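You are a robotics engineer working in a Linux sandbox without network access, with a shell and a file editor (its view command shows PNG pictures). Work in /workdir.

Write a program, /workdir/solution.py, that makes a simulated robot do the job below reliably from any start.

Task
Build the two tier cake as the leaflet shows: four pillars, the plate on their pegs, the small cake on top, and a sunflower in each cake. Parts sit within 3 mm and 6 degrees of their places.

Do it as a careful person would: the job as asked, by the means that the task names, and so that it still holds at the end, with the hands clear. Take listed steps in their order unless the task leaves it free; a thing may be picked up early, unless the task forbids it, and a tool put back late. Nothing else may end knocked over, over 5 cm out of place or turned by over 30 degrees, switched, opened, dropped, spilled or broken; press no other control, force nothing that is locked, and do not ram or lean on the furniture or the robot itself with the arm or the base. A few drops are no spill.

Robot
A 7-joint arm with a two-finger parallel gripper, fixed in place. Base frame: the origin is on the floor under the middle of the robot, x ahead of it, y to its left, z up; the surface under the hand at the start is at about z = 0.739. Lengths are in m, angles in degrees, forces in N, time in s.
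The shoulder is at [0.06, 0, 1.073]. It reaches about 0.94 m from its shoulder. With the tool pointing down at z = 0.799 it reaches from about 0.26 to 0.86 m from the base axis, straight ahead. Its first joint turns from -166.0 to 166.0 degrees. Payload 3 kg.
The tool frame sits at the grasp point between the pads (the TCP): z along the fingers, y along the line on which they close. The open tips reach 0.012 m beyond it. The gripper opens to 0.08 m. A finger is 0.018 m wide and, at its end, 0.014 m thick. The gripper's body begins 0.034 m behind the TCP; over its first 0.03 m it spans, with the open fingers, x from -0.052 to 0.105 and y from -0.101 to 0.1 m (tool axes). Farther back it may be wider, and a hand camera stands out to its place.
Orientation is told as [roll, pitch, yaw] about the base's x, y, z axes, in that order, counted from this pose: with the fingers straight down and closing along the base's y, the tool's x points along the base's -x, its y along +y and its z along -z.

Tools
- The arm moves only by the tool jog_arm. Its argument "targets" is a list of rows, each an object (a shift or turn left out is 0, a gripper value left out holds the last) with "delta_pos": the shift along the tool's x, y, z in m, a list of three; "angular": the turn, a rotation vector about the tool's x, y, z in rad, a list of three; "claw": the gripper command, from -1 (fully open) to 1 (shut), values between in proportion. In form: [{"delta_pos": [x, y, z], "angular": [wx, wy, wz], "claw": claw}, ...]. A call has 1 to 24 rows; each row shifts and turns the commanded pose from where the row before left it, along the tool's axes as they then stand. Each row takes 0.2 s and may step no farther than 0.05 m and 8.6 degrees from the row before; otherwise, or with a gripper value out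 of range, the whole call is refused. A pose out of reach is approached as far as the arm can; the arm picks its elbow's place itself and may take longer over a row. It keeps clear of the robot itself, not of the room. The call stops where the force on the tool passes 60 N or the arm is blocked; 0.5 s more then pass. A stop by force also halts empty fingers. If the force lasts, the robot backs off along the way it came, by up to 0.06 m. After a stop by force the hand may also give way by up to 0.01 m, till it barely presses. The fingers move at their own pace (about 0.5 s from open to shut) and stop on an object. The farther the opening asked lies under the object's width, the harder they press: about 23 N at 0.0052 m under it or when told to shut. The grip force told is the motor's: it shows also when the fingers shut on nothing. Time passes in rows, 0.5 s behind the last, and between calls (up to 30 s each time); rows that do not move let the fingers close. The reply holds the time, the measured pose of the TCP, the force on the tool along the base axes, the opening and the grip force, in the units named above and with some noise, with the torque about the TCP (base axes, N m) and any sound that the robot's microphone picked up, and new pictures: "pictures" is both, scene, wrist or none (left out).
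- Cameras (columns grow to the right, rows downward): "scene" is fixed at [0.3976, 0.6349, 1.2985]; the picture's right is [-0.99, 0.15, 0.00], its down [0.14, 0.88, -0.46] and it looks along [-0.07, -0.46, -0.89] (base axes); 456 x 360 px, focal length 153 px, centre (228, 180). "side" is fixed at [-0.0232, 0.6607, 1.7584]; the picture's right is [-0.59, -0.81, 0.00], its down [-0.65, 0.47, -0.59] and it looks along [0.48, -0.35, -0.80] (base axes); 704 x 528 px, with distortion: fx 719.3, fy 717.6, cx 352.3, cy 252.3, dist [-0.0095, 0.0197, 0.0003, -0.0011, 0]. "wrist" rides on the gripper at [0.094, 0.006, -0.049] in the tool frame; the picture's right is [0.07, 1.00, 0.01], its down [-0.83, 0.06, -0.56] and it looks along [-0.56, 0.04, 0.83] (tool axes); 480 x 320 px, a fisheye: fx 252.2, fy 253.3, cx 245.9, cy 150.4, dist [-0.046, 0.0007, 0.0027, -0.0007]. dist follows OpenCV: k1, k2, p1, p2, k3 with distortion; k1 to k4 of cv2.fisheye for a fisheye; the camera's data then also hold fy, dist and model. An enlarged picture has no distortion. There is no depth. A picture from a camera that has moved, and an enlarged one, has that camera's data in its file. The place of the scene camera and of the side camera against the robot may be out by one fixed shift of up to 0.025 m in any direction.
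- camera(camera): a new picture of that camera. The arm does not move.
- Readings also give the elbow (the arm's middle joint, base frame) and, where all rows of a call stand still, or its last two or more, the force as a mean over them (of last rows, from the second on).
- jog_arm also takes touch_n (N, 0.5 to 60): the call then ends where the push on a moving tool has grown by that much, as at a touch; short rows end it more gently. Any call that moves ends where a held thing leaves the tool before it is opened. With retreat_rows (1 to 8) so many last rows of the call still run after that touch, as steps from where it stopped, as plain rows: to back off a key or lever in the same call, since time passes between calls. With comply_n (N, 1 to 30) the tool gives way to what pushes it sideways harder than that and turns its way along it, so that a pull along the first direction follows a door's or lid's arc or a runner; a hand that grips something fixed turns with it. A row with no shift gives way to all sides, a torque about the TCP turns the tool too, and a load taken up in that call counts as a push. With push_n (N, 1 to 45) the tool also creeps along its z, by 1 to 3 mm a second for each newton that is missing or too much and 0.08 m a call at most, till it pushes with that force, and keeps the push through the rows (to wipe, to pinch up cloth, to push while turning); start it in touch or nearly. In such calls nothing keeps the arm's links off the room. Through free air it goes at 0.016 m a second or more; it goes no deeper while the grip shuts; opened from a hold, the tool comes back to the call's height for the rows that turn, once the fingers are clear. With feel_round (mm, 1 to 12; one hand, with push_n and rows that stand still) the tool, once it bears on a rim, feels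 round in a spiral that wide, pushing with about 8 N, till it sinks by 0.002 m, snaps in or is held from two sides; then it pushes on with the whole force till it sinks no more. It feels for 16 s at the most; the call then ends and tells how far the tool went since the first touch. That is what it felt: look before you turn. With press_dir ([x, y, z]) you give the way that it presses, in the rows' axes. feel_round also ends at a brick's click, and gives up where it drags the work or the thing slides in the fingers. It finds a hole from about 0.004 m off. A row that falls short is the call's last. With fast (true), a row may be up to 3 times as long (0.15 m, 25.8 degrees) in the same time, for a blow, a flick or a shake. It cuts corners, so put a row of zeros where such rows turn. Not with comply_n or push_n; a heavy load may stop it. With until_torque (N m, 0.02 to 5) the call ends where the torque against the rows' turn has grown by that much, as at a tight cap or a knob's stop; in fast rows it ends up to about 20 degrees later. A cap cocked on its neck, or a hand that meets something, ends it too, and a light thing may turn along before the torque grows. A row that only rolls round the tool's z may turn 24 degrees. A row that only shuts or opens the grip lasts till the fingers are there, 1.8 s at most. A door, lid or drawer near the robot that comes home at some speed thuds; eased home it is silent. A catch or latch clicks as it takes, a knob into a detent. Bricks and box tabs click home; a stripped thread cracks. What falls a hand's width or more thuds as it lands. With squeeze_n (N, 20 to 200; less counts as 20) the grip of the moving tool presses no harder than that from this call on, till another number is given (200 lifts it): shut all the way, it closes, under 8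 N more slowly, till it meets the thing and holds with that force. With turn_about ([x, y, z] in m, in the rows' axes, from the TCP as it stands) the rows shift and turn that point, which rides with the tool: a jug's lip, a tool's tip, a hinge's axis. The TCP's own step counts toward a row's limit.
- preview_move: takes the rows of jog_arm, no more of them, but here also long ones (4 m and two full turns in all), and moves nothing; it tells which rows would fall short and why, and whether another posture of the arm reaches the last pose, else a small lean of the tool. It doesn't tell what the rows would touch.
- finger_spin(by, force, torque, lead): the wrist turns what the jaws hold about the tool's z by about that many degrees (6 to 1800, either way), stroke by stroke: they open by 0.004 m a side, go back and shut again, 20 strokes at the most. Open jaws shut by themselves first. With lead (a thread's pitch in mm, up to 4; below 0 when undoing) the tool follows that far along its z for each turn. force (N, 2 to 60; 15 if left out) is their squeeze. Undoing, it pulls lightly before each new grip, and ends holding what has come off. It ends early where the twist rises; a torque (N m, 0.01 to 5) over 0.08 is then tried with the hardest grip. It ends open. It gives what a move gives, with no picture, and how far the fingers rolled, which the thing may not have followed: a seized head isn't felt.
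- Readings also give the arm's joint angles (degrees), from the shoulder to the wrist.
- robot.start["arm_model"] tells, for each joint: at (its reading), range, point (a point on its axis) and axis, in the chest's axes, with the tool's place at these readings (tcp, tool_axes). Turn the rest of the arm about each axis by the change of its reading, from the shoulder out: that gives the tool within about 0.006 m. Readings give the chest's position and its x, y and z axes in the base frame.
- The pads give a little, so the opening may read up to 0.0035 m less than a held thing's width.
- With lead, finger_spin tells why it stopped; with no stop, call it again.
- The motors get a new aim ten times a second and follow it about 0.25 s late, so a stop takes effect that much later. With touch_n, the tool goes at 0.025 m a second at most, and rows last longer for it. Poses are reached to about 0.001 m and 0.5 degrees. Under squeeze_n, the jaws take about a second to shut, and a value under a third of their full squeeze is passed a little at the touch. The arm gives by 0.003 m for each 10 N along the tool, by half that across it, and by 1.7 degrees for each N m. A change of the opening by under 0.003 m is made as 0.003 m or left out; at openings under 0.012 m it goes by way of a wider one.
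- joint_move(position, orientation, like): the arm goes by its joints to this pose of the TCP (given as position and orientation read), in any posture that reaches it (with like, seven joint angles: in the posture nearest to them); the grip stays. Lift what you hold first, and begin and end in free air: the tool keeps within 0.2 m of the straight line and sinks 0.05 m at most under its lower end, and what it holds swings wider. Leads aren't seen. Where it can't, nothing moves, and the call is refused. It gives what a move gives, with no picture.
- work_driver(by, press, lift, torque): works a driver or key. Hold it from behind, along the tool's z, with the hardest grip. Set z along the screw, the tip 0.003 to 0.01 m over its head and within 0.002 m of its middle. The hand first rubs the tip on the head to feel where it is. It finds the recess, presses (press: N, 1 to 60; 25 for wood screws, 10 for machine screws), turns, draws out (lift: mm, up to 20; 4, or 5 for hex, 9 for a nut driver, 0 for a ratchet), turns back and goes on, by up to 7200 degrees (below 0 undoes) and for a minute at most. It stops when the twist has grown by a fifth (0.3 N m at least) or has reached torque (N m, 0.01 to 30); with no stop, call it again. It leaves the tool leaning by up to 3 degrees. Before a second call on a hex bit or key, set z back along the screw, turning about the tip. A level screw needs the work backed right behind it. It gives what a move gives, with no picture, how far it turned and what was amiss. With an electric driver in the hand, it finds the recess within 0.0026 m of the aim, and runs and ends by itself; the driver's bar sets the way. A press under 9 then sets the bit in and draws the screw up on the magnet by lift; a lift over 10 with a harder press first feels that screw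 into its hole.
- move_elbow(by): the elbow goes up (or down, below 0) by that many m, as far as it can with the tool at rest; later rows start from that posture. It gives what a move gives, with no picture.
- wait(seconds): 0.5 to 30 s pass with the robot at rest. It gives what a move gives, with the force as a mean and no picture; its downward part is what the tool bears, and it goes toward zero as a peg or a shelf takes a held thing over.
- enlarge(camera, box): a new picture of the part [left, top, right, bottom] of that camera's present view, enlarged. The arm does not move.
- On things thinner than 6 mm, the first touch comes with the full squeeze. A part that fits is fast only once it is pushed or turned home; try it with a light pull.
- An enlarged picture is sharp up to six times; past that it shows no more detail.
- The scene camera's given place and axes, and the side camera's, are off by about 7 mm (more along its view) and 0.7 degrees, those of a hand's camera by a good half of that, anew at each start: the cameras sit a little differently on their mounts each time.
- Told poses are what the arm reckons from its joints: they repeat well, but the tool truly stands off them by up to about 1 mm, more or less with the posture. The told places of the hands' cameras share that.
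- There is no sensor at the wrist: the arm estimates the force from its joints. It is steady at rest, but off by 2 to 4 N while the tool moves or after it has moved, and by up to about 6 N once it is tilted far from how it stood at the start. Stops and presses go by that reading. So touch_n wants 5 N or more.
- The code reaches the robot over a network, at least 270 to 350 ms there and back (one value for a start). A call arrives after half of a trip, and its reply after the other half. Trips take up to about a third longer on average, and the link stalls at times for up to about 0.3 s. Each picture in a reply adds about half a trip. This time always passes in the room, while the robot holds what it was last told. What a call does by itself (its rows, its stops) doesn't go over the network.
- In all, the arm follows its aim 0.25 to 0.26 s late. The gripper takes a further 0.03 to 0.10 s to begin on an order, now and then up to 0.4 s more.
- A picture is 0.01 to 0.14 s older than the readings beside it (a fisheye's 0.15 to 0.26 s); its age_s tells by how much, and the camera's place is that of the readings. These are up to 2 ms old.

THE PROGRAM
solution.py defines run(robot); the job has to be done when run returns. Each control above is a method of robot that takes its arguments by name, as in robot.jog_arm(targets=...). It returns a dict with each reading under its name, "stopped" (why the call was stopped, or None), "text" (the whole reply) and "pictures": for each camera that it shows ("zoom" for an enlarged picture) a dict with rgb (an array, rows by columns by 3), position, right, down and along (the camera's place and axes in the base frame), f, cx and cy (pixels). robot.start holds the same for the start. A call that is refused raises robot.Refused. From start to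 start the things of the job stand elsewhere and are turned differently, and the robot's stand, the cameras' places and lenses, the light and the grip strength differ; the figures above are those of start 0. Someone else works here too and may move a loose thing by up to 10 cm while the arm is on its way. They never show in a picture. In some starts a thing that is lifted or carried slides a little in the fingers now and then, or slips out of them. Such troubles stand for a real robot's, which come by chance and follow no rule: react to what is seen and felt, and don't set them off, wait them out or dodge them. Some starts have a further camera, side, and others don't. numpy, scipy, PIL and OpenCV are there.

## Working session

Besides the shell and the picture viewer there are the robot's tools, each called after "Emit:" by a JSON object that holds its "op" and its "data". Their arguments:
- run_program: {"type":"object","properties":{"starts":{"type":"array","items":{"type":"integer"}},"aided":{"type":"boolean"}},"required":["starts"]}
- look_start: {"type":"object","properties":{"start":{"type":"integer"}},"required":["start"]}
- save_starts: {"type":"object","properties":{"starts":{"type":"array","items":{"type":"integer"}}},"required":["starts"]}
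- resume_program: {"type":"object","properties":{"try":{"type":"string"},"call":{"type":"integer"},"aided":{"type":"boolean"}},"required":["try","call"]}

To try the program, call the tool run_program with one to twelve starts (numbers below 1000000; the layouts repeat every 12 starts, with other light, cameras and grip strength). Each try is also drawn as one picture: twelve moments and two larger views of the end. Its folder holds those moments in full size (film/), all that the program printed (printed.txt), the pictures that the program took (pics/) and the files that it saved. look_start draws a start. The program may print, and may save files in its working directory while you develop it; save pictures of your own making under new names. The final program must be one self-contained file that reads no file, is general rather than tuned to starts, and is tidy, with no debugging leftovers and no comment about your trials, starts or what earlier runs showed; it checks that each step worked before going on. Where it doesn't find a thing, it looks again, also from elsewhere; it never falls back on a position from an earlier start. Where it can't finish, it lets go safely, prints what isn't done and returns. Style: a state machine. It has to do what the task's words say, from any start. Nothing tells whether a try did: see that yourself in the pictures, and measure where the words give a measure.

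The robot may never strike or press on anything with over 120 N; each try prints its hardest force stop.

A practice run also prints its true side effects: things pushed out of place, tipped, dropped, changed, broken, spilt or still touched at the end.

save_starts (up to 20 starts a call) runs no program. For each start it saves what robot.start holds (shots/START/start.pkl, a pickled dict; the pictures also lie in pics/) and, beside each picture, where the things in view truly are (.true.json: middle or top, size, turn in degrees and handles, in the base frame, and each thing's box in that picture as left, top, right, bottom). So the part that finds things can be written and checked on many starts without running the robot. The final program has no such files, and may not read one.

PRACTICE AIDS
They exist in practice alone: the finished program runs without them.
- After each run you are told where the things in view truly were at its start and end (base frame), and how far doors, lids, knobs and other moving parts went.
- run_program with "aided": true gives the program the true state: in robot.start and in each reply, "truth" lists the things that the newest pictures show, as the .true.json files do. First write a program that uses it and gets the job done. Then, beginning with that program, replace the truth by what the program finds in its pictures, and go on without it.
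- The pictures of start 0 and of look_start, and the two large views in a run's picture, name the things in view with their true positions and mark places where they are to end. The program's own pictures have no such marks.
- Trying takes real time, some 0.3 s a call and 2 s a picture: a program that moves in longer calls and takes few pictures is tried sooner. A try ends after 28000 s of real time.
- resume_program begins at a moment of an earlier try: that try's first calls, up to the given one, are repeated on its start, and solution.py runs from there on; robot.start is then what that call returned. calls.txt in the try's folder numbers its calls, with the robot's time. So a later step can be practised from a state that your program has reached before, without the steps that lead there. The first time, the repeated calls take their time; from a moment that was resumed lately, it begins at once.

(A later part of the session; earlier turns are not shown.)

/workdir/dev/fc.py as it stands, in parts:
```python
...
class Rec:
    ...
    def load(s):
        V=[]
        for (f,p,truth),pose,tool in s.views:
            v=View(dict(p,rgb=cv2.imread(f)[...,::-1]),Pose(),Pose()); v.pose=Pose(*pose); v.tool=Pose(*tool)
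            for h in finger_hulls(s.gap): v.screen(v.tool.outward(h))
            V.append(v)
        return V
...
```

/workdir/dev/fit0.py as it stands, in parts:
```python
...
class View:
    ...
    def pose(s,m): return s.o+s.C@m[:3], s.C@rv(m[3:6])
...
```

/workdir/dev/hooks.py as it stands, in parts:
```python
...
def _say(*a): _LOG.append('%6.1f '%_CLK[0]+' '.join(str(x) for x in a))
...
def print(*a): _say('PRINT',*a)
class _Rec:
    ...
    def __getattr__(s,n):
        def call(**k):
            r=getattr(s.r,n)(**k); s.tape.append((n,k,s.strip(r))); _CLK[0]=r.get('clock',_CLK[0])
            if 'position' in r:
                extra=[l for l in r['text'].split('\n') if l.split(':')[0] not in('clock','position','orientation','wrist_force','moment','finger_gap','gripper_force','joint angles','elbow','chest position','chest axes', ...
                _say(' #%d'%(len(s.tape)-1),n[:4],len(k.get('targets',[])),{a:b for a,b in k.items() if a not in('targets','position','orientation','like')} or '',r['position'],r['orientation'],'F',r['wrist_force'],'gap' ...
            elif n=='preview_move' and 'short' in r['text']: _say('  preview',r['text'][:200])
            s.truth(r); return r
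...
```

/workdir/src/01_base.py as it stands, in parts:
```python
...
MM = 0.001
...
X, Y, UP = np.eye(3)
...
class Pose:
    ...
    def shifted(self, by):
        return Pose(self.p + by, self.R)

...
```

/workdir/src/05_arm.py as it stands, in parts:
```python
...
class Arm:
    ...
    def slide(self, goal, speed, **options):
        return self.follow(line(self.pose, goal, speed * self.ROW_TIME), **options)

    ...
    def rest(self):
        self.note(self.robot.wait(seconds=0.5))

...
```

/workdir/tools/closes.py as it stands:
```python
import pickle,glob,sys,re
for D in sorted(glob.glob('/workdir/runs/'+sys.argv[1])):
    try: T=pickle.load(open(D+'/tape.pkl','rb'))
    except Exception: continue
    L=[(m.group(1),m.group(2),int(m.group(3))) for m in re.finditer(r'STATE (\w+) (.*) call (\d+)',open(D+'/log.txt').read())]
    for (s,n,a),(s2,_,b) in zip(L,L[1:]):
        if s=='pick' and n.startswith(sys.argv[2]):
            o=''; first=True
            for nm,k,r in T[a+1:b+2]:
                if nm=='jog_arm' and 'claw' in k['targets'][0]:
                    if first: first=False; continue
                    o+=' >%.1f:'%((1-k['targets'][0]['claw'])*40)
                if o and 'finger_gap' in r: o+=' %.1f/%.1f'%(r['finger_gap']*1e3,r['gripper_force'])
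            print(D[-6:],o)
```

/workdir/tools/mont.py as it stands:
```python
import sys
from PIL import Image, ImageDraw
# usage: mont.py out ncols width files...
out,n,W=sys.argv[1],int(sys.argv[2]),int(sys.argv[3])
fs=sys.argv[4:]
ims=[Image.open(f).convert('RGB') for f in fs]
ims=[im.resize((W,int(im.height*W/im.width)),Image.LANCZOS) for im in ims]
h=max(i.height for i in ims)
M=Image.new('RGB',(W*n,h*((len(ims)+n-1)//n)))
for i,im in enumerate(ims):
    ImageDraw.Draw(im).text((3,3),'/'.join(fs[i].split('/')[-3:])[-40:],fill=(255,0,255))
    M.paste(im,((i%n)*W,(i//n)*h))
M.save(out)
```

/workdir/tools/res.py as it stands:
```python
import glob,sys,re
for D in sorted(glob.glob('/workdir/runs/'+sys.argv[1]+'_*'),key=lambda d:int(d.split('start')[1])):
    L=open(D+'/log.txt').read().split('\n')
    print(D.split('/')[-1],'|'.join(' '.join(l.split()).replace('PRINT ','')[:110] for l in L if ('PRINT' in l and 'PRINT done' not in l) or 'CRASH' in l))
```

Emit:
{"op": "run_program", "data": {"starts": [61,69,72,73,74,75,76,77,78,79,80,82], "aided": true}}

```text
start 61: the program ran to its end; ended at 930 s after 554 calls; force stops 0; side effects: none; picture: runs/037_start61/film.png
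truly, at the start (base frame, m): large lemon ring cake middle [0.258, 0.486, 0.792], turned -120.0 degrees; white cake pillar middle [0.016, 0.559, 0.799], turned 161.0 degrees; white cake pillar middle [0.043, 0.603, 0.799], turned -120.0 degrees; white cake pillar middle [0.071, 0.647, 0.799], turned 130.0 degrees; white cake pillar middle [0.098, 0.691, 0.799], turned 61.0 degrees; sunflower pick middle [-0.081, 0.785, 0.771], turned 35.0 degrees; white separator plate middle [0.593, 0.377, 0.764], turned -36.0 degrees; red velvet top tier middle [0.416, 0.163, 0.801], turned 147.0 degrees; sunflower pick middle [0.218, 0.854, 0.771], turned 47.0 degrees; pillar block middle [0.057, 0.625, 0.764], turned -32.0 degrees
truly, at the end (base frame, m): large lemon ring cake middle [0.258, 0.487, 0.792], turned -120.0 degrees; white cake pillar middle [0.242, 0.546, 0.855], turned 146.0 degrees; white cake pillar middle [0.198, 0.471, 0.855], turned -136.0 degrees; white cake pillar middle [0.319, 0.502, 0.855], turned 102.0 degrees; white cake pillar middle [0.274, 0.427, 0.855], turned 31.0 degrees; sunflower pick middle [0.258, 0.487, 0.832], turned 32.0 degrees; white separator plate middle [0.258, 0.487, 0.915], turned -30.0 degrees; red velvet top tier middle [0.26, 0.487, 0.931], turned -176.0 degrees; sunflower pick middle [0.258, 0.488, 0.951], turned 36.0 degrees

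start 69: the program ran to its end; ended at 1423 s after 816 calls; force stops 0; side effects: none; picture: runs/037_start69/film.png
truly, at the start (base frame, m): large lemon ring cake middle [0.595, 0.14, 0.784], turned -98.0 degrees; white cake pillar middle [0.393, 0.366, 0.79], turned -67.0 degrees; white cake pillar middle [0.443, 0.359, 0.79], turned -132.0 degrees; white cake pillar middle [0.494, 0.351, 0.79], turned 30.0 degrees; white cake pillar middle [0.544, 0.344, 0.79], turned -17.0 degrees; sunflower pick middle [0.376, 0.477, 0.762], turned -104.0 degrees; white separator plate middle [0.636, -0.138, 0.755], turned -81.0 degrees; red velvet top tier middle [0.446, -0.283, 0.794], turned -56.0 degrees; sunflower pick middle [0.695, 0.58, 0.762], turned -8.0 degrees; pillar block middle [0.468, 0.355, 0.756], turned -98.0 degrees
truly, at the end (base frame, m):

start 72: the program ran to its end; ended at 756 s after 457 calls; force stops 0; side effects: none; picture: runs/037_start72/film.png
truly, at the start (base frame, m): large lemon ring cake middle [0.454, 0.202, 0.789], turned -96.0 degrees; white cake pillar middle [0.306, 0.417, 0.796], turned 109.0 degrees; white cake pillar middle [0.358, 0.433, 0.796], turned -37.0 degrees; white cake pillar middle [0.41, 0.448, 0.796], turned -4.0 degrees; white cake pillar middle [0.462, 0.464, 0.796], turned 155.0 degrees; sunflower pick middle [0.585, 0.542, 0.766], turned 171.0 degrees; white separator plate middle [0.575, -0.087, 0.759], turned -82.0 degrees; red velvet top tier middle [0.386, -0.138, 0.797], turned 104.0 degrees; sunflower pick middle [0.571, 0.72, 0.766], turned -130.0 degrees
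truly, at the end (base frame, m): large lemon ring cake middle [0.454, 0.202, 0.789], turned -96.0 degrees; white cake pillar middle [0.505, 0.242, 0.855], turned 69.0 degrees; white cake pillar middle [0.413, 0.252, 0.855], turned -59.0 degrees; white cake pillar middle [0.495, 0.151, 0.855], turned -40.0 degrees; white cake pillar middle [0.403, 0.16, 0.855], turned 133.0 degrees; sunflower pick middle [0.455, 0.202, 0.83], turned 128.0 degrees; white separator plate middle [0.454, 0.201, 0.919], turned -96.0 degrees; red velvet top tier middle [0.454, 0.2, 0.935], turned 141.0 degrees; sunflower pick middle [0.454, 0.201, 0.957], turned 28.0 degrees

start 73: the program ran to its end; ended at 1446 s after 794 calls; force stops 0; side effects: tc upper on the floor; picture: runs/037_start73/film.png
truly, at the start (base frame, m): large lemon ring cake middle [0.258, 0.486, 0.792], turned -120.0 degrees; white cake pillar middle [0.016, 0.559, 0.799], turned 161.0 degrees; white cake pillar middle [0.043, 0.603, 0.799], turned -120.0 degrees; white cake pillar middle [0.071, 0.647, 0.799], turned 130.0 degrees; white cake pillar middle [0.098, 0.691, 0.799], turned 61.0 degrees; sunflower pick middle [-0.081, 0.785, 0.771], turned 35.0 degrees; white separator plate middle [0.593, 0.377, 0.764], turned -36.0 degrees; red velvet top tier middle [0.416, 0.163, 0.801], turned 147.0 degrees; sunflower pick middle [0.218, 0.854, 0.771], turned 47.0 degrees; pillar block middle [0.057, 0.625, 0.764], turned -32.0 degrees; flower block middle [0.022, 0.752, 0.764], turned -30.0 degrees
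truly, at the end (base frame, m): large lemon ring cake middle [0.258, 0.486, 0.792], turned -120.0 degrees; white cake pillar middle [0.242, 0.546, 0.855], turned 147.0 degrees; white cake pillar middle [0.198, 0.47, 0.855], turned -151.0 degrees; white cake pillar middle [0.317, 0.502, 0.855], turned 101.0 degrees; white cake pillar middle [0.274, 0.427, 0.855], turned 31.0 degrees; sunflower pick middle [0.258, 0.486, 0.832], turned 48.0 degrees; white separator plate middle [0.257, 0.487, 0.915], turned -30.0 degrees; red velvet top tier middle [0.959, 0.839, 0.033], turned -68.0 degrees; sunflower pick middle [0.218, 0.854, 0.771], turned 47.0 degrees; round riser middle [0.436, 0.182, 0.76], turned -25.0 degrees

start 74: the program ran to its end; ended at 740 s after 445 calls; force stops 1, the hardest at 60 N; side effects: none; picture: runs/037_start74/film.png
truly, at the start (base frame, m): large lemon ring cake middle [0.326, 0.396, 0.785], turned -67.0 degrees; white cake pillar middle [0.163, 0.547, 0.792], turned 34.0 degrees; white cake pillar middle [0.21, 0.573, 0.792], turned -147.0 degrees; white cake pillar middle [0.256, 0.6, 0.792], turned -168.0 degrees; white cake pillar middle [0.303, 0.626, 0.792], turned 162.0 degrees; sunflower pick middle [-0.034, 0.696, 0.762], turned 100.0 degrees; white separator plate middle [0.664, 0.132, 0.755], turned -113.0 degrees; red velvet top tier middle [0.47, 0.007, 0.793], turned -146.0 degrees; sunflower pick middle [0.07, 0.779, 0.762], turned 13.0 degrees; pillar block middle [0.233, 0.587, 0.755], turned -60.0 degrees; flower block middle [0.095, 0.652, 0.755], turned -52.0 degrees
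truly, at the end (base frame, m): large lemon ring cake middle [0.326, 0.396, 0.785], turned -67.0 degrees; white cake pillar middle [0.351, 0.456, 0.85], turned 12.0 degrees; white cake pillar middle [0.267, 0.42, 0.85], turned -154.0 degrees; white cake pillar middle [0.386, 0.372, 0.85], turned 170.0 degrees; white cake pillar middle [0.303, 0.336, 0.85], turned 140.0 degrees; sunflower pick middle [0.326, 0.397, 0.825], turned 63.0 degrees; white separator plate middle [0.326, 0.397, 0.913], turned -67.0 degrees; red velvet top tier middle [0.327, 0.395, 0.929], turned -103.0 degrees; sunflower pick middle [0.326, 0.397, 0.95], turned -22.0 degrees

start 75: the program ran to its end; ended at 914 s after 521 calls; force stops 0; side effects: none; picture: runs/037_start75/film.png
truly, at the start (base frame, m): large lemon ring cake middle [0.509, 0.147, 0.794], turned -76.0 degrees; white cake pillar middle [0.459, 0.395, 0.801], turned 86.0 degrees; white cake pillar middle [0.512, 0.399, 0.801], turned 40.0 degrees; white cake pillar middle [0.564, 0.404, 0.801], turned -35.0 degrees; white cake pillar middle [0.617, 0.408, 0.801], turned -79.0 degrees; sunflower pick middle [0.422, 0.501, 0.772], turned 175.0 degrees; white separator plate middle [0.621, -0.211, 0.765], turned 88.0 degrees; red velvet top tier middle [0.422, -0.186, 0.804], turned 169.0 degrees; sunflower pick middle [0.691, 0.61, 0.772], turned -104.0 degrees; round riser middle [0.433, -0.205, 0.761], turned -102.0 degrees
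truly, at the end (base frame, m): large lemon ring cake middle [0.51, 0.148, 0.794], turned -76.0 degrees; white cake pillar middle [0.543, 0.202, 0.859], turned 71.0 degrees; white cake pillar middle [0.455, 0.18, 0.859], turned 11.0 degrees; white cake pillar middle [0.564, 0.115, 0.859], turned -65.0 degrees; white cake pillar middle [0.477, 0.093, 0.859], turned -93.0 degrees; sunflower pick middle [0.51, 0.148, 0.835], turned -120.0 degrees; white separator plate middle [0.509, 0.148, 0.921], turned 14.0 degrees; red velvet top tier middle [0.511, 0.149, 0.938], turned -57.0 degrees; sunflower pick middle [0.51, 0.148, 0.958], turned 60.0 degrees

start 76: the program ran to its end; ended at 1552 s after 924 calls; force stops 0; side effects: none; picture: runs/037_start76/film.png
truly, at the start (base frame, m): large lemon ring cake middle [0.342, 0.462, 0.779], turned -9.0 degrees; white cake pillar middle [0.063, 0.554, 0.786], turned -100.0 degrees; white cake pillar middle [0.102, 0.587, 0.786], turned -93.0 degrees; white cake pillar middle [0.142, 0.62, 0.786], turned -42.0 degrees; white cake pillar middle [0.181, 0.653, 0.786], turned 56.0 degrees; sunflower pick middle [-0.078, 0.668, 0.757], turned 119.0 degrees; white separator plate middle [0.629, 0.292, 0.75], turned -54.0 degrees; red velvet top tier middle [0.505, 0.143, 0.788], turned -23.0 degrees; sunflower pick middle [0.095, 0.822, 0.757], turned 95.0 degrees; pillar block middle [0.122, 0.603, 0.751], turned -50.0 degrees; flower block middle [0.101, 0.717, 0.76], turned 130.0 degrees
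truly, at the end (base frame, m): large lemon ring cake middle [0.342, 0.462, 0.779], turned -9.0 degrees; white cake pillar middle [0.393, 0.498, 0.842], turned -143.0 degrees; white cake pillar middle [0.306, 0.512, 0.842], turned -118.0 degrees; white cake pillar middle [0.378, 0.412, 0.842], turned -82.0 degrees; white cake pillar middle [0.292, 0.427, 0.842], turned 49.0 degrees; sunflower pick middle [0.343, 0.463, 0.818], turned 89.0 degrees; white separator plate middle [0.343, 0.462, 0.901], turned -10.0 degrees; red velvet top tier middle [0.344, 0.46, 0.917], turned 6.0 degrees; sunflower pick middle [0.095, 0.822, 0.757], turned 95.0 degrees

start 77: the program ran to its end; ended at 792 s after 451 calls; force stops 0; side effects: none; picture: runs/037_start77/film.png
truly, at the start (base frame, m): large lemon ring cake middle [0.56, 0.161, 0.785], turned -82.0 degrees; white cake pillar middle [0.422, 0.411, 0.792], turned -175.0 degrees; white cake pillar middle [0.47, 0.39, 0.792], turned 141.0 degrees; white cake pillar middle [0.518, 0.369, 0.792], turned -17.0 degrees; white cake pillar middle [0.566, 0.349, 0.792], turned 94.0 degrees; sunflower pick middle [0.484, 0.63, 0.763], turned -163.0 degrees; white separator plate middle [0.608, -0.203, 0.756], turned 174.0 degrees; red velvet top tier middle [0.374, -0.219, 0.795], turned -65.0 degrees; sunflower pick middle [0.686, 0.495, 0.763], turned 14.0 degrees; round riser middle [0.393, -0.21, 0.752], turned -79.0 degrees; leaflet middle [0.844, -0.107, 0.876], turned -90.0 degrees
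truly, at the end (base frame, m): large lemon ring cake middle [0.56, 0.161, 0.785], turned -82.0 degrees; white cake pillar middle [0.598, 0.212, 0.849], turned 163.0 degrees; white cake pillar middle [0.51, 0.2, 0.849], turned 118.0 degrees; white cake pillar middle [0.61, 0.124, 0.849], turned -54.0 degrees; white cake pillar middle [0.522, 0.112, 0.849], turned -38.0 degrees; sunflower pick middle [0.56, 0.161, 0.825], turned 159.0 degrees; white separator plate middle [0.56, 0.163, 0.91], turned -172.0 degrees; red velvet top tier middle [0.56, 0.161, 0.926], turned 2.0 degrees; sunflower pick middle [0.561, 0.163, 0.947], turned -53.0 degrees

start 78: the program ran to its end; ended at 1484 s after 881 calls; force stops 1, the hardest at 60 N; side effects: none; picture: runs/037_start78/film.png
truly, at the start (base frame, m): large lemon ring cake middle [0.436, 0.236, 0.782], turned -172.0 degrees; white cake pillar middle [0.415, 0.485, 0.789], turned -175.0 degrees; white cake pillar middle [0.467, 0.491, 0.789], turned 3.0 degrees; white cake pillar middle [0.519, 0.497, 0.789], turned 46.0 degrees; white cake pillar middle [0.571, 0.502, 0.789], turned 15.0 degrees; sunflower pick middle [0.4, 0.672, 0.76], turned 160.0 degrees; white separator plate middle [0.549, -0.029, 0.753], turned 33.0 degrees; red velvet top tier middle [0.396, -0.114, 0.792], turned 161.0 degrees; sunflower pick middle [0.595, 0.67, 0.754], turned -124.0 degrees; round riser middle [0.382, -0.126, 0.749], turned -103.0 degrees
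truly, at the end (base frame, m): large lemon ring cake middle [0.436, 0.236, 0.782], turned -172.0 degrees; white cake pillar middle [0.474, 0.286, 0.846], turned 164.0 degrees; white cake pillar middle [0.386, 0.273, 0.846], turned -4.0 degrees; white cake pillar middle [0.487, 0.198, 0.846], turned 24.0 degrees; white cake pillar middle [0.399, 0.185, 0.846], turned -7.0 degrees; sunflower pick middle [0.437, 0.236, 0.822], turned 124.0 degrees; white separator plate middle [0.437, 0.236, 0.907], turned -81.0 degrees; red velvet top tier middle [0.439, 0.233, 0.924], turned -146.0 degrees; sunflower pick middle [0.595, 0.67, 0.754], turned -124.0 degrees

start 79: the program ran to its end; ended at 769 s after 445 calls; force stops 0; side effects: none; picture: runs/037_start79/film.png
truly, at the start (base frame, m): large lemon ring cake middle [0.566, -0.349, 0.788], turned -128.0 degrees; white cake pillar middle [0.647, -0.092, 0.795], turned -64.0 degrees; white cake pillar middle [0.686, -0.131, 0.795], turned 144.0 degrees; white cake pillar middle [0.725, -0.169, 0.795], turned 120.0 degrees; white cake pillar middle [0.764, -0.208, 0.795], turned 52.0 degrees; sunflower pick middle [0.812, 0.024, 0.765], turned 153.0 degrees; white separator plate middle [0.37, -0.57, 0.758], turned -139.0 degrees; red velvet top tier middle [0.23, -0.453, 0.796], turned -80.0 degrees; sunflower pick middle [0.942, -0.121, 0.765], turned 17.0 degrees; round riser middle [0.208, -0.456, 0.752], turned -100.0 degrees
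truly, at the end (base frame, m): large lemon ring cake middle [0.566, -0.349, 0.788], turned -128.0 degrees; white cake pillar middle [0.631, -0.341, 0.855], turned -89.0 degrees; white cake pillar middle [0.558, -0.284, 0.855], turned 134.0 degrees; white cake pillar middle [0.573, -0.415, 0.855], turned 98.0 degrees; white cake pillar middle [0.5, -0.357, 0.855], turned 33.0 degrees; sunflower pick middle [0.566, -0.349, 0.83], turned 107.0 degrees; white separator plate middle [0.565, -0.349, 0.919], turned -128.0 degrees; red velvet top tier middle [0.565, -0.347, 0.936], turned -45.0 degrees; sunflower pick middle [0.565, -0.348, 0.958], turned 173.0 degrees

start 80: the program ran to its end; ended at 1662 s after 954 calls; force stops 0; side effects: none; picture: runs/037_start80/film.png
truly, at the start (base frame, m): large lemon ring cake middle [0.514, 0.272, 0.792], turned -135.0 degrees; white cake pillar middle [0.294, 0.403, 0.799], turned -131.0 degrees; white cake pillar middle [0.333, 0.436, 0.799], turned 141.0 degrees; white cake pillar middle [0.373, 0.469, 0.799], turned 125.0 degrees; white cake pillar middle [0.412, 0.502, 0.799], turned 166.0 degrees; sunflower pick middle [0.171, 0.545, 0.775], turned 42.0 degrees; white separator plate middle [0.792, 0.125, 0.764], turned -57.0 degrees; red velvet top tier middle [0.598, 0.046, 0.802], turned 180.0 degrees; sunflower pick middle [0.494, 0.665, 0.771], turned -103.0 degrees; flower block middle [0.197, 0.519, 0.764], turned -19.0 degrees; pillar block middle [0.353, 0.453, 0.764], turned -50.0 degrees
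truly, at the end (base frame, m): large lemon ring cake middle [0.514, 0.273, 0.792], turned -135.0 degrees; white cake pillar middle [0.576, 0.272, 0.855], turned -163.0 degrees; white cake pillar middle [0.514, 0.335, 0.855], turned 107.0 degrees; white cake pillar middle [0.514, 0.211, 0.855], turned 106.0 degrees; white cake pillar middle [0.452, 0.273, 0.855], turned 151.0 degrees; sunflower pick middle [0.514, 0.273, 0.832], turned -12.0 degrees; white separator plate middle [0.514, 0.273, 0.916], turned -45.0 degrees; red velvet top tier middle [0.605, 0.041, 0.802], turned -163.0 degrees; sunflower pick middle [0.494, 0.665, 0.771], turned -103.0 degrees

start 82: the program ran to its end; ended at 1084 s after 601 calls; force stops 0; side effects: none; picture: runs/037_start82/film.png
truly, at the start (base frame, m): large lemon ring cake middle [0.577, 0.217, 0.786], turned -110.0 degrees; white cake pillar middle [0.467, 0.437, 0.793], turned 42.0 degrees; white cake pillar middle [0.52, 0.439, 0.793], turned 103.0 degrees; white cake pillar middle [0.573, 0.441, 0.793], turned 85.0 degrees; white cake pillar middle [0.627, 0.443, 0.793], turned -151.0 degrees; sunflower pick middle [0.481, 0.674, 0.764], turned 177.0 degrees; white separator plate middle [0.608, -0.085, 0.757], turned 100.0 degrees; red velvet top tier middle [0.42, -0.134, 0.794], turned 103.0 degrees; sunflower pick middle [0.692, 0.633, 0.764], turned 162.0 degrees; flower block middle [0.519, 0.571, 0.757], turned -59.0 degrees; pillar block middle [0.547, 0.44, 0.757], turned -88.0 degrees
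truly, at the end (base frame, m): large lemon ring cake middle [0.577, 0.217, 0.786], turned -110.0 degrees; white cake pillar middle [0.635, 0.244, 0.851], turned 24.0 degrees; white cake pillar middle [0.55, 0.275, 0.851], turned 83.0 degrees; white cake pillar middle [0.604, 0.159, 0.851], turned 126.0 degrees; white cake pillar middle [0.52, 0.19, 0.851], turned -170.0 degrees; sunflower pick middle [0.578, 0.218, 0.827], turned 173.0 degrees; white separator plate middle [0.578, 0.216, 0.914], turned 160.0 degrees; red velvet top tier middle [0.578, 0.218, 0.93], turned 123.0 degrees; sunflower pick middle [0.578, 0.216, 0.951], turned -13.0 degrees
```

```bash
cd /workdir && ls runs | tail -1; python tools/res.py $(ls runs | tail -1 | cut -c1-3)
```

```text
037_start82
037_start61 713.1 insert: the sunflower is not in the hand as it was|752.0 insert: the sunflower is not in the hand as it was|929.9 the cake is built
037_start69 657.4 carry: the arm was stopped: stopped in row 1: the held thing left the tool; the commanded pose is now th|748.7 find: no small cake is in sight|841.0 find: no small cake is in sight|934.3 find: no small cake is in sight|1029.2 find: no small cake is in sight|1125.2 find: no small cake is in sight|1219.4 find: no small cake is in sight|1318.6 find: no small cake is in sight|1416.4 find: no small cake is in sight|1422.7 not done: small cake on the plate, sunflower in the small cake
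037_start72 756.1 the cake is built
037_start73 643.1 carry: the arm was stopped: stopped in row 7: the held thing left the tool; the commanded pose is now th|740.9 find: no small cake is in sight|833.1 find: no small cake is in sight|932.5 find: no small cake is in sight|1030.2 find: no small cake is in sight|1127.5 find: no small cake is in sight|1226.9 find: no small cake is in sight|1331.8 find: no small cake is in sight|1439.9 find: no small cake is in sight|1446.0 not done: small cake on the plate, sunflower in the small cake
037_start74 739.8 the cake is built
037_start75 558.8 pick: the arm was stopped: stopped in row 9: the held thing left the tool; the commanded pose is now the|914.2 the cake is built
037_start76 663.4 verify: the small cake does not sit in its place|763.1 find: no small cake is in sight|839.7 the top of the large cake does not show as it should|868.7 find: no small cake is in sight|947.9 the top of the large cake does not show as it should|985.2 find: no small cake is in sight|1095.1 find: no small cake is in sight|1211.5 find: no small cake is in sight|1315.1 find: no small cake is in sight|1399.9 the top of the large cake does not show as it should|1437.8 find: no small cake is in sight|1513.7 the top of the large cake does not show as it should|1542.5 find: no small cake is in sight|1551.6 not done: small cake on the plate, sunflower in the small cake
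037_start77 792.2 the cake is built
037_start78 673.7 verify: the small cake does not sit in its place|768.0 verify: the small cake does not sit in its place|863.9 verify: the small cake does not sit in its place|962.4 verify: the small cake does not sit in its place|1064.3 verify: the small cake does not sit in its place|1165.3 verify: the small cake does not sit in its place|1265.0 verify: the small cake does not sit in its place|1372.6 verify: the small cake does not sit in its place|1478.3 verify: the small cake does not sit in its place|1483.7 not done: small cake on the plate, sunflower in the small cake
037_start79 768.4 the cake is built
037_start80 551.0 pick: the arm was stopped: stopped in row 8: the held thing left the tool; the commanded pose is now the|748.6 pick: the arm was stopped: stopped in row 7: the held thing left the tool; the commanded pose is now the|874.5 carry: the small cake is not in the hand as it was|1000.2 pick: the arm was stopped: stopped in row 9: the held thing left the tool; the commanded pose is now th|1107.3 pick: the small cake is no longer where it was|1216.0 pick: the small cake is no longer where it was|1322.7 pick: the small cake is no longer where it was|1428.9 pick: the small cake is no longer where it was|1538.3 pick: the small cake is no longer where it was|1650.8 pick: the small cake is no longer where it was|1661.8 not done: small cake on the plate, sunflower in the small cake
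037_start82 655.8 carry: the small cake is not in the hand as it was|881.1 carry: the arm was stopped: stopped in row 12: the held thing left the tool; the commanded pose is now t|1084.3 the cake is built
```

```bash
cd /workdir && python tools/closes.py '037_*' small | grep '>' | cut -c5-; grep -h -B3 -A3 "60 N\|passed\|limit" runs/037_start7[48]/log.txt | cut -c1-230 | head -20
```

```text
61  >45.7: 46.1/0.1 45.9/4.6 42.3/34.7 45.5/1.2 45.5/2.4 45.5/2.7 >48.9: 48.8/1.2 >42.9: 43.6/1.9 43.7/2.5 43.2/2.9 43.4/5.0 43.4/5.5 43.2/4.6 43.2/4.4
69  >45.4: 46.4/4.9 46.1/5.1 46.1/4.8 >48.6: 45.0/19.7 >44.4: 45.4/4.4 45.4/4.6 45.4/5.0 45.7/5.7 45.7/6.0
72  >48.6: 50.4/7.2 49.7/4.9 49.7/4.0 >51.8: 50.6/31.8 >46.9: 48.8/9.6 48.1/7.3 48.3/7.4 48.1/5.9 47.8/6.4
73  >45.8: 46.5/3.8 46.5/3.1 46.5/3.7 >49.0: 49.0/1.8 >43.9: 44.8/2.2 44.1/3.8 44.1/4.8 44.4/5.2 44.1/3.8 44.1/4.3
74  >48.0: 48.8/3.4 48.5/2.7 48.5/2.8 >51.2: 51.0/0.6 >45.3: 46.5/7.6 46.5/4.2 46.5/4.2 >48.5: 49.5/4.1 >43.7: 45.2/6.7 45.0/6.5 45.0/6.3 44.7/6.1 44.5/5.0
75  >47.3: 47.3/3.0 47.3/3.0 47.3/2.6 >50.5: 50.5/2.4 >44.4: 44.7/7.8 44.4/5.8 44.4/5.4 44.4/6.5 44.4/5.6 44.4/5.4
76  >45.7: 46.7/5.2 46.7/4.5 46.7/4.8 >48.9: 49.6/3.4 >44.7: 44.9/3.5 44.7/1.6 45.2/2.5 45.2/3.0 >47.9: 48.4/0.1 >42.1: 43.8/9.6 43.5/8.8 43.5/9.0 43.5/9.4 43.5/8.7
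77  >46.6: 46.9/1.2 46.9/0.5 47.3/4.1 47.3/3.9 >49.8: 50.0/3.0 >44.8: 45.8/7.7 46.0/7.7 46.0/7.9 46.0/8.1 46.0/7.4
78  >46.6: 41.2/25.3 46.8/0.3 46.2/0.1 46.8/2.8 46.8/3.3 >49.8: 49.8/0.3 >44.3: 44.8/5.4 45.1/4.5 45.1/4.6 >47.5: 47.9/1.0 >43.2: 43.4/1.3 44.0/3.3 43.4/16.6 41.2/44.9 43.7/4.0 43.7/4.6 43.7/4.7 43.7/5.3
79  >49.1: 50.8/4.6 49.4/1.4 49.6/2.9 49.4/1.8 49.4/2.0 >45.9: 47.5/6.2 46.9/3.5 46.9/3.6 >49.1: 49.9/1.7 >43.9: 46.8/10.3 45.4/6.4 45.2/6.1 45.1/5.8 45.1/5.9
80  >45.9: 46.4/3.8 46.2/2.0 46.2/2.2 >42.7: 43.2/5.5 42.9/5.0 42.9/5.2 42.1/0.1 42.1/0.0 42.1/0.0 42.1/0.1
80  >45.9: 46.4/5.3 46.2/3.6 46.2/3.0 >49.1: 49.4/1.4 >43.3: 37.5/24.5 43.7/4.1 43.7/4.4 >46.5: 47.0/1.5 >42.0: 41.8/6.1 41.8/4.7 41.8/4.5 41.3/0.6 41.0/0.1
80  >45.9: 46.4/3.2 46.4/2.7 46.2/2.3 >49.1: 49.4/0.6 >42.8: 42.4/6.0 42.1/4.5 42.1/4.0 >46.0: 46.2/1.3 >41.1: 40.5/6.6 41.8/7.0 41.8/7.1 40.8/0.1 40.8/0.0 40.8/0.0 40.8/0.0
80  >58.6: 58.6/0.0
80  >58.6: 58.6/0.1
80  >58.6: 58.6/0.1
80  >58.6: 58.6/0.0
80  >58.6: 58.6/0.0
80  >58.6: 58.6/0.0
82  >47.6: 48.6/5.6 48.3/4.8 48.3/5.4 48.0/4.1 47.4/0.0
82  >47.6: 48.6/3.3 48.6/3.1 48.3/2.7 >50.8: 51.5/3.0 >44.8: 46.1/7.8 46.4/4.2 46.4/3.7 >48.0: 49.3/6.2 >42.8: 44.5/7.8 44.2/6.1 44.2/5.7 44.2/5.9 44.2/5.9
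 196.6  #113 wait 0 {'seconds': 0.5} [0.3265, 0.3965, 0.8542] [0.4, -0.7, 49.6] F [-0.3, -0.3, 0.5] gap 0.0302 3.5   j70,-14
 196.6   held [ 1.36 -0.99 54.09] axis [-1.91  1.02] tcp in part [-0.04 -0.44 52.88] err 0.21 fit26 sq 0.109 q 0.92 1/6
 196.6 STATE release sunflower in the large cake call 114
 198.3  #115 jog_ 3  [0.3263, 0.3967, 0.8542] [0.3, -0.7, 49.6] F [-0.2, -0.1, 0.6] gap 0.0365 0.2 stopped in row 1: the force on the tool passed its limit at  ['stops so far: 1, the hardest at 60 N'] j70,-14
 199.6  #116 wait 0 {'seconds': 0.5} [0.3263, 0.3967, 0.8539] [0.4, -0.7, 49.6] F [-1.0, -0.5, 0.2] gap 0.0365 0.0  ['stops so far: 1, the hardest at 60 N'] j70,-13
 202.2  #117 jog_ 9  [0.3263, 0.3957, 0.9245] [0.4, -0.7, 49.6] F [-1.6, -2.9, -1.6] gap 0.0365 0.1  ['stops so far: 1, the hardest at 60 N'] j70,-14
 202.2 STATE verify sunflower in the large cake call 117
 204.1  #118 jog_ 5  [0.3744, 0.3602, 0.972] [0.0, -0.3, 48.7] F [-1.1, -0.6, -1.2] gap 0.0365 0.0  ['stops so far: 1, the hardest at 60 N'] j66,-17
 205.4  #119 wait 0 {'seconds': 0.5} [0.3742, 0.3604, 0.9719] [-0.1, -0.3, 48.8] F [-1.0, -0.5, -1.3] gap 0.0365 0.0  ['stops so far: 1, the hardest at 60 N'] j66,-17
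 207.9  #121 jog_ 6  [0.2746, 0.4266, 0.9724] [0.2, 0.0, 63.2] F [-0.5, -1.1, -0.6] gap 0.0365 0.1  ['stops so far: 1, the hardest at 60 N'] j72,-9
 209.2  #122 wait 0 {'seconds': 0.5} [0.2746, 0.4266, 0.9724] [0.2, 0.0, 63.2] F [-0.5, -1.1, -0.6] gap 0.0365 0.0  ['stops so far: 1, the hardest at 60 N'] j72,-9
 209.2   fit31 verify q 0.92 p [326.36 396.64 800.62] tilt [-0.   -0.13] hd -35.4 17.1:0.97/170 40.25:0.91/264 38.85:0.86/264 moved [-0.31 -0.08  0.77]
 209.2   fit32 locate_cake q 0.77 p [326.84 396.78 833.12] tilt [ 0.02 -0.  ] hd 68.1 11.6:0.02/96 10.1:0.79/212 5:0.98/288 moved [0.18 0.07 0.  ]
 209.2 PRINT done: sunflower in the large cake
 209.2 STATE find far pillar call 123
 211.7  #124 jog_ 5  [0.2613, 0.4343, 1.0457] [-0.1, 0.2, 65.2] F [-0.6, 0.6, -2.7] gap 0.0365 0.1  ['stops so far: 1, the hardest at 60 N'] j72,-7
 213.0  #125 wait 0 {'seconds': 0.5} [0.2613, 0.4344, 1.0455] [-0.1, 0.2, 65.2] F [-0.6, 0.5, -2.6] gap 0.0365 0.0  ['stops so far: 1, the hardest at 60 N'] j72,-7
 216.2  #127 jog_ 9  [0.028, 0.4767, 1.0462] [0.1, 0.0, 93.7] F [1.1, -0.1, -0.6] gap 0.0365 0.2  ['stops so far: 1, the hardest at 60 N'] j88,5
 217.5  #128 wait 0 {'seconds': 0.5} [0.0282, 0.4767, 1.0463] [0.1, 0.0, 93.7] F [1.2, -0.1, -0.4] gap 0.0365 0.0  ['stops so far: 1, the hardest at 60 N'] j88,5
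 217.5   fit33 inspect q 0.69 p [163.1  548.08 741.78] tilt [0.26 0.08] hd 0.0 3:0.69/355 moved [ 1.1  -0.92  1.65]
```

```bash
cd /workdir && sed -i "s/'mean force',/'mean force','stops so far',/" dev/hooks.py && sed -i "s/s\/, \/ \/g;/s\/\\\\['stops so.*N'\\\\]\/\/; s\/, \/ \/g;/" tools/lg && tools/lg 037_start74 "STATE insert sunflower in the large" "STATE verify" | cut -c1-150; grep -h "passed its" runs/037_start78/log.txt | cut -c1-150; grep -h -B4 "passed its" runs/037_start78/log.txt | cut -c1-130; python - <<'E'
import pickle
T=pickle.load(open('/workdir/runs/037_start74/tape.pkl','rb')); print(T[115][2]['stopped'])
E
for s in 69 73 75; do tools/lg 037_start$s "STATE pick small" "STATE recover" | grep -v true | tail -7 | cut -c1-200; done
```

```text
 180.2 STATE insert sunflower in the large cake call 106
 182.5 #107 4 [0.3268 0.3959 0.8996] [0.4 -0.8 50.1] F [-1.6 -1.0 1.3] gap 0.0305 3.6
 182.5 true sunflower pick [0.327 0.396 0.871] yaw 62.0 tilt 1 [0.844 0.899] |0.0305 3.3
 183.8 held [ 0.41 -0.39 54.06] axis [-0.79 0.46] tcp in part [ 0.02 -0.32 52.82] err 0.16 fit21 sq 0.116 q 0.95 2/6
 186.4 #110 5 t9 [0.3264 0.3965 0.8896] [0.4 -0.8 50.1] F [-2.6 -2.0 1.1] gap 0.0305 3.2
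 186.4 true sunflower pick [0.327 0.397 0.861] yaw 62.0 tilt 1 [0.834 0.888]
 192.0 #111 24 t7 [0.3264 0.3966 0.8651] [0.4 -0.7 49.6] F [1.0 -3.0 1.2] gap 0.0302 3.5
 192.0 true sunflower pick [0.326 0.397 0.837] yaw 62.0 tilt 1 [0.81 0.865]
 195.3 #112 12 t7 [0.3265 0.3965 0.8541] [0.4 -0.7 49.6] F [-0.2 -0.1 0.4] gap 0.0302 4.2
 195.3 true sunflower pick [0.326 0.397 0.826] yaw 62.0 tilt 1 [0.799 0.853] |0.0302 3.5
 196.6 held [ 1.36 -0.99 54.09] axis [-1.91 1.02] tcp in part [-0.04 -0.44 52.88] err 0.21 fit26 sq 0.109 q 0.92 1/6
 196.6 STATE release sunflower in the large cake call 114
 198.3 #115 3 [0.3263 0.3967 0.8542] [0.3 -0.7 49.6] F [-0.2 -0.1 0.6] gap 0.0365 0.2 stopped in row 1: the force on the tool passed its limit at  |0.
 202.2 #117 9 [0.3263 0.3957 0.9245] [0.4 -0.7 49.6] F [-1.6 -2.9 -1.6] gap 0.0365 0.1 
 202.2 STATE verify sunflower in the large cake call 117
 629.9  #375 wait 0 {'seconds': 0.5} [0.4038, -0.0787, 0.7932] [-15.2, -0.2, -15.1] F [0.8, -0.4, 0.0] gap 0.0437 4.0 the force on the tool passed its
 624.2  #371 jog_ 3  [0.4041, -0.0789, 0.793] [-15.2, -0.2, -15.1] F [0.6, -1.4, -0.1] gap 0.0434 1.3 stopped in row 3: the held t
 625.5  #372 wait 0 {'seconds': 0.5} [0.4041, -0.0787, 0.7925] [-15.1, -0.1, -15.2] F [1.2, -0.6, -1.7] gap 0.044 3.3   j-12,-2
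 626.8  #373 wait 0 {'seconds': 0.5} [0.404, -0.079, 0.7931] [-15.1, -0.2, -15.1] F [1.9, 0.2, -2.4] gap 0.0434 16.6   j-12,-2
 628.1  #374 wait 0 {'seconds': 0.5} [0.4042, -0.0789, 0.7935] [-14.9, -0.2, -15.2] F [1.2, -0.7, -2.7] gap 0.0412 44.9   j-12,-2
 629.9  #375 wait 0 {'seconds': 0.5} [0.4038, -0.0787, 0.7932] [-15.2, -0.2, -15.1] F [0.8, -0.4, 0.0] gap 0.0437 4.0 the force on
stopped in row 1: the force on the tool passed its limit at 60 N (the readings are from after the stop); the commanded pose is now the measured one
 645.5 #380 9 [0.4256 -0.3119 0.8454] [14.6 -0.2 -36.9] F [-0.2 0.7 -2.3] gap 0.0457 5.7
 645.5 STATE carry small cake on the plate call 380 |0.0457 6.0
 646.8 held [-0.94 27.02 40.01] axis [ 1.6 16.78] tcp in part [-33.82 -18.61 31.19] err 0.32 fit91 sq 0.108 q 0.86 5/6
 653.7 #384 24 [0.6034 0.0714 1.0199] [16.9 1.0 0.1] F [-0.4 0.8 -3.6] gap 0.0454 5.1
 654.7 #385 6 [0.6033 0.0774 1.0222] [16.9 1.2 0.4] F [0.6 0.9 1.4] gap 0.0439 0.0 LEFT r1
 657.4 PRINT carry: the arm was stopped: LEFT r1
 657.4 STATE recover small cake on the plate call 387
 628.7 #357 3 [0.3984 0.1945 0.8036] [-14.5 0.0 31.8] F [-1.4 0.4 -0.3] gap 0.0448 2.2 LEFT r3
 635.6 #361 9 [0.3984 0.1943 0.8546] [-14.5 -0.2 32.0] F [-0.4 0.2 -0.9] gap 0.0441 3.8
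 635.6 STATE carry small cake on the plate call 361 |0.0441 4.3
 637.0 held [ -0.67 -27.38 37.74] axis [ 1.3 -10.45] tcp in part [-11.9 32.35 32.74] err 0.32 fit86 sq 0.077 q 0.91 0/6
 640.4 #365 24 [0.3981 0.195 0.9636] [-14.6 -0.3 32.0] F [0.1 -0.5 0.5] gap 0.0434 0.1 LEFT r7
 643.1 PRINT carry: the arm was stopped: LEFT r7
 643.1 STATE recover small cake on the plate call 367
 910.2 #518 6 [0.5249 0.0904 1.1044] [-0.1 -0.3 11.3] F [0.5 -0.6 0.0] gap 0.0467 0.1 |0.0467 0.1
 911.6 fit188 verify q 0.52 p [508.11 147.47 933.11] tilt [-0.53 1.07] hd 179.7 17.1:0.97/169 40.25:0.29/264 38.85:0.44/264 moved [-1.29 -0.18 0.84]
 911.6 fit189 locate_cake q 0.92 p [508.85 148.15 842.35] tilt [0. 0.] hd 59.2 78.4:0.92/325 moved [-0.55 0.5 0. ]
 911.6 PRINT done: sunflower in the small cake
 911.6 STATE finish None call 520
 914.2 #521 6 [0.4132 0.0686 1.1667] [0.1 0.0 10.8] F [0.2 -2.0 -0.5] gap 0.0467 0.1
 914.2 PRINT the cake is built
```

```bash
cd /workdir && tools/lg 037_start80 "STATE pick small" "STATE sweep" | cut -c1-170 | tail -14; ls runs/037_start80/pics | awk -F_ '$1>=315 && $1<=345' | tr '\n' ' '; grep -h "held \[" runs/037_start*/log.txt /dev/null | awk '{print}' | grep -E "held \[ *-?[0-9.]+ +-?(2[0-9]|3[0-9])\." | wc -l; for s in 61 69 72 73 74 75 76 77 78 79 80 82; do echo -n "$s: "; sed -n '/STATE carry small/,/STATE release small/p' runs/037_start$s/log.txt | grep "true red" | sed -E 's/.*tilt ([0-9]+).*/\1/' | head -12 | tr '\n' ' '; echo; done
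```

```text
 725.4 #433 3 [0.5127 -0.0811 1.0548] [0.1 -0.2 -10.2] F [1.3 -0.6 0.7] gap 0.0589 0.1
 727.8 #434 8 [0.6022 -0.0086 0.8695] [15.1 -0.2 4.0] F [1.1 -0.5 1.4] gap 0.0589 0.1 |0.0589 0.1
 729.2 fit90 pick q 0.86 p [598.02 45.75 772.39] tilt [-0.01 -0.03] hd 19.0 72.7:0.95/113 57.3:0.69/82 moved [-0.83 0.42 0. ]
 735.3 #437 24 t9 [0.6008 0.0096 0.802] [15.0 0.3 4.0] F [0.6 -2.8 1.8] gap 0.0589 0.1
 737.0 #438 3 [0.6008 0.0091 0.8027] [14.8 0.2 4.0] F [0.5 -1.3 2.6] gap 0.0464 3.8
 737.0 true red velvet top tier [0.599 0.044 0.802] yaw -179.0 tilt 1 [0.773 0.831] |0.0462 2.0 |0.0462 2.2
 741.2 #441 3 [0.6009 0.0091 0.8032] [14.5 0.2 4.0] F [0.8 -1.7 3.1] gap 0.0432 5.5 |0.0429 5.0 |0.0429 5.2
 745.9 #444 9 [0.6017 0.0091 0.8379] [14.8 0.2 4.0] F [1.1 -1.3 0.2] gap 0.0421 0.1 LEFT r7
 745.9 true red velvet top tier [0.602 0.044 0.802] yaw -163.0 tilt 0 [0.774 0.83] |0.0421 0.0 |0.0421 0.0
 748.6 PRINT pick: the arm was stopped: LEFT r7
 748.6 STATE recover small cake on the plate call 446 |0.0421 0.1 |0.0421 0.0
 753.0 #449 3 [0.6017 0.0091 0.8379] [14.9 0.3 4.0] F [0.9 -1.7 0.4] gap 0.0583 0.1 |0.0583 0.1
 757.0 #451 9 [0.6026 -0.0086 0.9054] [14.8 0.3 4.0] F [0.1 -1.3 -0.1] gap 0.0583 0.1
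 757.0 STATE sweep small cake on the plate call 451
316_zoom.json 316_zoom.png 321_zoom.json 321_zoom.png 329_zoom.json 329_zoom.png 333_zoom.json 333_zoom.png 335_zoom.json 335_zoom.png 339_zoom.json 339_zoom.png 345_zoom.json 345_zoom.png 38
61: 2 2 3 4 4 5 
69: 3 12 151 
72: 2 3 2 3 3 2 
73: 58 99 124 178 180 
74: 1 1 1 2 2 0 
75: 1 5 6 6 4 5 5 
76: 3 4 5 2 2 2 2 
77: 1 2 1 1 1 
78: 1 2 1 1 
79: 3 6 6 7 7 8 
80: 7 3 0 
82: 1 0 2 1 1 1 1 2 2 
```

```bash
cd /workdir && cat > dev/d11.py <<'E'

def _tr(r):
    t=[t for t in r.get('truth') or [] if t['name'].startswith('red')]
    return t and (t[0]['centre'],t[0]['yaw'],t[0]['tilt'],t[0]['foot_top_z'],t[0]['size'])
def _ext(s,p,half=.11):
    for cam in('side','scene'):
        try: P=s.robot.camera(camera=cam)['pictures'][cam]
        except Exception: continue
        d=p-np.array(P['position']); z=d@P['along']; u=P['cx']+P['f']*(d@P['right'])/z; v=P['cy']+P['f']*(d@P['down'])/z; h=P['f']*half/z
        s.robot.enlarge(camera=cam,box=[int(max(0,u-h)),int(max(0,v-h)),int(u+h),int(v+h)]); return
_c0=Arm.close_on
def _close(s,gap,force):
    _ext(s,s.pose.p); s.robot.camera(camera='wrist')
    _c0(s,gap,force); _ext(s,s.pose.p); s.robot.camera(camera='wrist')
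    for i in range(8):
        s.slide(s.pose.shifted(5*MM*UP),.03); s.rest(); _say('EXP',i,s.pose.p*1e3,s.gap,s.squeeze,s.force,_tr(s.robot.tape[-1][2]))
        if i%2: _ext(s,s.pose.p); s.robot.camera(camera='wrist')
    raise StopIteration
Arm.close_on=_close
E
N=$(grep -h "STATE pick small" runs/037_start80/log.txt | head -1| awk '{print $NF}'); echo $N; ./mr 037_start80 $N dev/d11.py; tools/lg 037_start80 "STATE pick plate" "STATE sweep" | cut -c1-170 | tail -12 | head -7
```

```text
431
 533.0 #319 11 [0.7937 0.1246 0.8436] [-0.5 0.0 63.1] F [1.3 -1.3 1.0] gap 0.037 0.0 |0.037 0.1
 534.3 fit75 pick q 0.96 p [791.92 124.64 745.26] tilt [0.09 0.01] hd 78.2 78.4:0.98/228 4.25:0.87/136 3.9:0.87/33 moved [-0.53 -0.26 -0. ]
 540.4 #322 24 t9 [0.7913 0.1257 0.7738] [0.3 -0.1 63.1] F [2.1 -0.1 0.0] gap 0.037 0.1
 542.0 #323 4 [0.7917 0.1247 0.7744] [0.3 -0.1 63.1] F [2.3 -0.5 0.4] gap 0.037 0.0
 543.7 #324 3 [0.7917 0.1247 0.7743] [0.1 -0.1 63.6] F [2.1 -0.5 0.1] gap 0.0189 38.0 |0.0189 37.4 |0.0189 37.9
 548.4 #327 9 [0.7921 0.1248 0.8146] [0.0 -0.1 63.6] F [0.4 -1.3 0.0] gap 0.0143 0.0 LEFT r8
 548.4 true white separator plate [0.794 0.125 0.764] yaw -49.0 tilt 0 [0.746 0.782] |0.0143 0.0 |0.0143 0.0
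```

Emit:
{"op": "resume_program", "data": {"try": "037_start80", "call": 431, "aided": true}}

```text
start 80: the program ran to its end; ended at 782 s after 54 calls; force stops 0; side effects: tc upper is still touched; picture: runs/038_start80/film.png
truly, at the start (base frame, m): large lemon ring cake middle [0.514, 0.272, 0.792], turned -135.0 degrees; white cake pillar middle [0.294, 0.403, 0.799], turned -131.0 degrees; white cake pillar middle [0.333, 0.436, 0.799], turned 141.0 degrees; white cake pillar middle [0.373, 0.469, 0.799], turned 125.0 degrees; white cake pillar middle [0.412, 0.502, 0.799], turned 166.0 degrees; sunflower pick middle [0.171, 0.545, 0.775], turned 42.0 degrees; white separator plate middle [0.792, 0.125, 0.764], turned -57.0 degrees; red velvet top tier middle [0.598, 0.046, 0.802], turned 180.0 degrees; sunflower pick middle [0.494, 0.665, 0.771], turned -103.0 degrees; flower block middle [0.197, 0.519, 0.764], turned -19.0 degrees; pillar block middle [0.353, 0.453, 0.764], turned -50.0 degrees
truly, at the end (base frame, m): large lemon ring cake middle [0.514, 0.273, 0.792], turned -135.0 degrees; white cake pillar middle [0.576, 0.272, 0.855], turned -163.0 degrees; white cake pillar middle [0.514, 0.335, 0.855], turned 107.0 degrees; white cake pillar middle [0.514, 0.211, 0.855], turned 106.0 degrees; white cake pillar middle [0.452, 0.273, 0.855], turned 151.0 degrees; sunflower pick middle [0.514, 0.273, 0.832], turned -12.0 degrees; white separator plate middle [0.514, 0.273, 0.916], turned -45.0 degrees; red velvet top tier middle [0.599, 0.044, 0.844], turned -177.0 degrees; sunflower pick middle [0.494, 0.665, 0.771], turned -103.0 degrees; round riser middle [0.61, 0.047, 0.76], turned -31.0 degrees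; leaflet middle [0.882, 0.372, 0.885], turned -47.0 degrees
```

```bash
cd /workdir && grep -h "EXP\|CRASH" runs/038*/log.txt | cut -c8-; ls runs/038*/pics/*.png | tail -18 | xargs -n1 basename | tr '\n' ' '
```

```text
EXP 0 [600.8  10.4 806.1] 0.0416 5.0 [ 1.  -1.5 -2.5] ([0.599, 0.044, 0.81], -177.0, 7, [0.773, 0.846], [0.142, 0.142, 0.055])
EXP 1 [600.9  10.4 811.2] 0.0416 5.3 [ 1.5 -0.4 -1.3] ([0.599, 0.044, 0.815], -177.0, 6, [0.778, 0.851], [0.142, 0.142, 0.055])
EXP 2 [600.9  10.6 816.3] 0.0416 6.1 [ 1.  -1.4 -2.6] ([0.599, 0.044, 0.82], -177.0, 6, [0.783, 0.856], [0.142, 0.142, 0.055])
EXP 3 [601.   10.4 821.4] 0.0416 5.6 [ 0.5 -2.7 -3. ] ([0.599, 0.045, 0.825], -177.0, 6, [0.789, 0.861], [0.142, 0.142, 0.055])
EXP 4 [600.9  10.6 826.2] 0.0416 5.5 [ 0.7 -2.2 -3.7] ([0.599, 0.045, 0.83], -177.0, 6, [0.793, 0.866], [0.142, 0.142, 0.055])
EXP 5 [600.8  10.6 831. ] 0.0416 5.4 [ 0.5 -0.7 -4.2] ([0.599, 0.045, 0.834], -177.0, 6, [0.798, 0.871], [0.142, 0.142, 0.055])
EXP 6 [601.1  10.1 835.8] 0.0416 5.1 [ 0.5 -0.8 -4.2] ([0.599, 0.044, 0.839], -177.0, 6, [0.803, 0.876], [0.142, 0.142, 0.055])
EXP 7 [601.2  10.2 840.8] 0.0416 5.3 [ 0.1 -0.2 -3.6] ([0.599, 0.044, 0.844], -177.0, 6, [0.808, 0.88], [0.142, 0.142, 0.055])
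493_side.png 494_zoom.png 495_wrist.png 508_side.png 509_zoom.png 510_wrist.png 515_side.png 516_zoom.png 517_wrist.png 522_side.png 523_zoom.png 524_wrist.png 529_side.png 530_zoom.png 531_wrist.png 536_side.png 537_zoom.png 538_wrist.png 
```

```bash
cd /workdir/runs/038_start80/pics && python ../../../tools/mont.py /tmp/a.png 3 480 494_zoom.png 509_zoom.png 537_zoom.png 495_wrist.png 510_wrist.png 538_wrist.png
```

```text
(no output)
```

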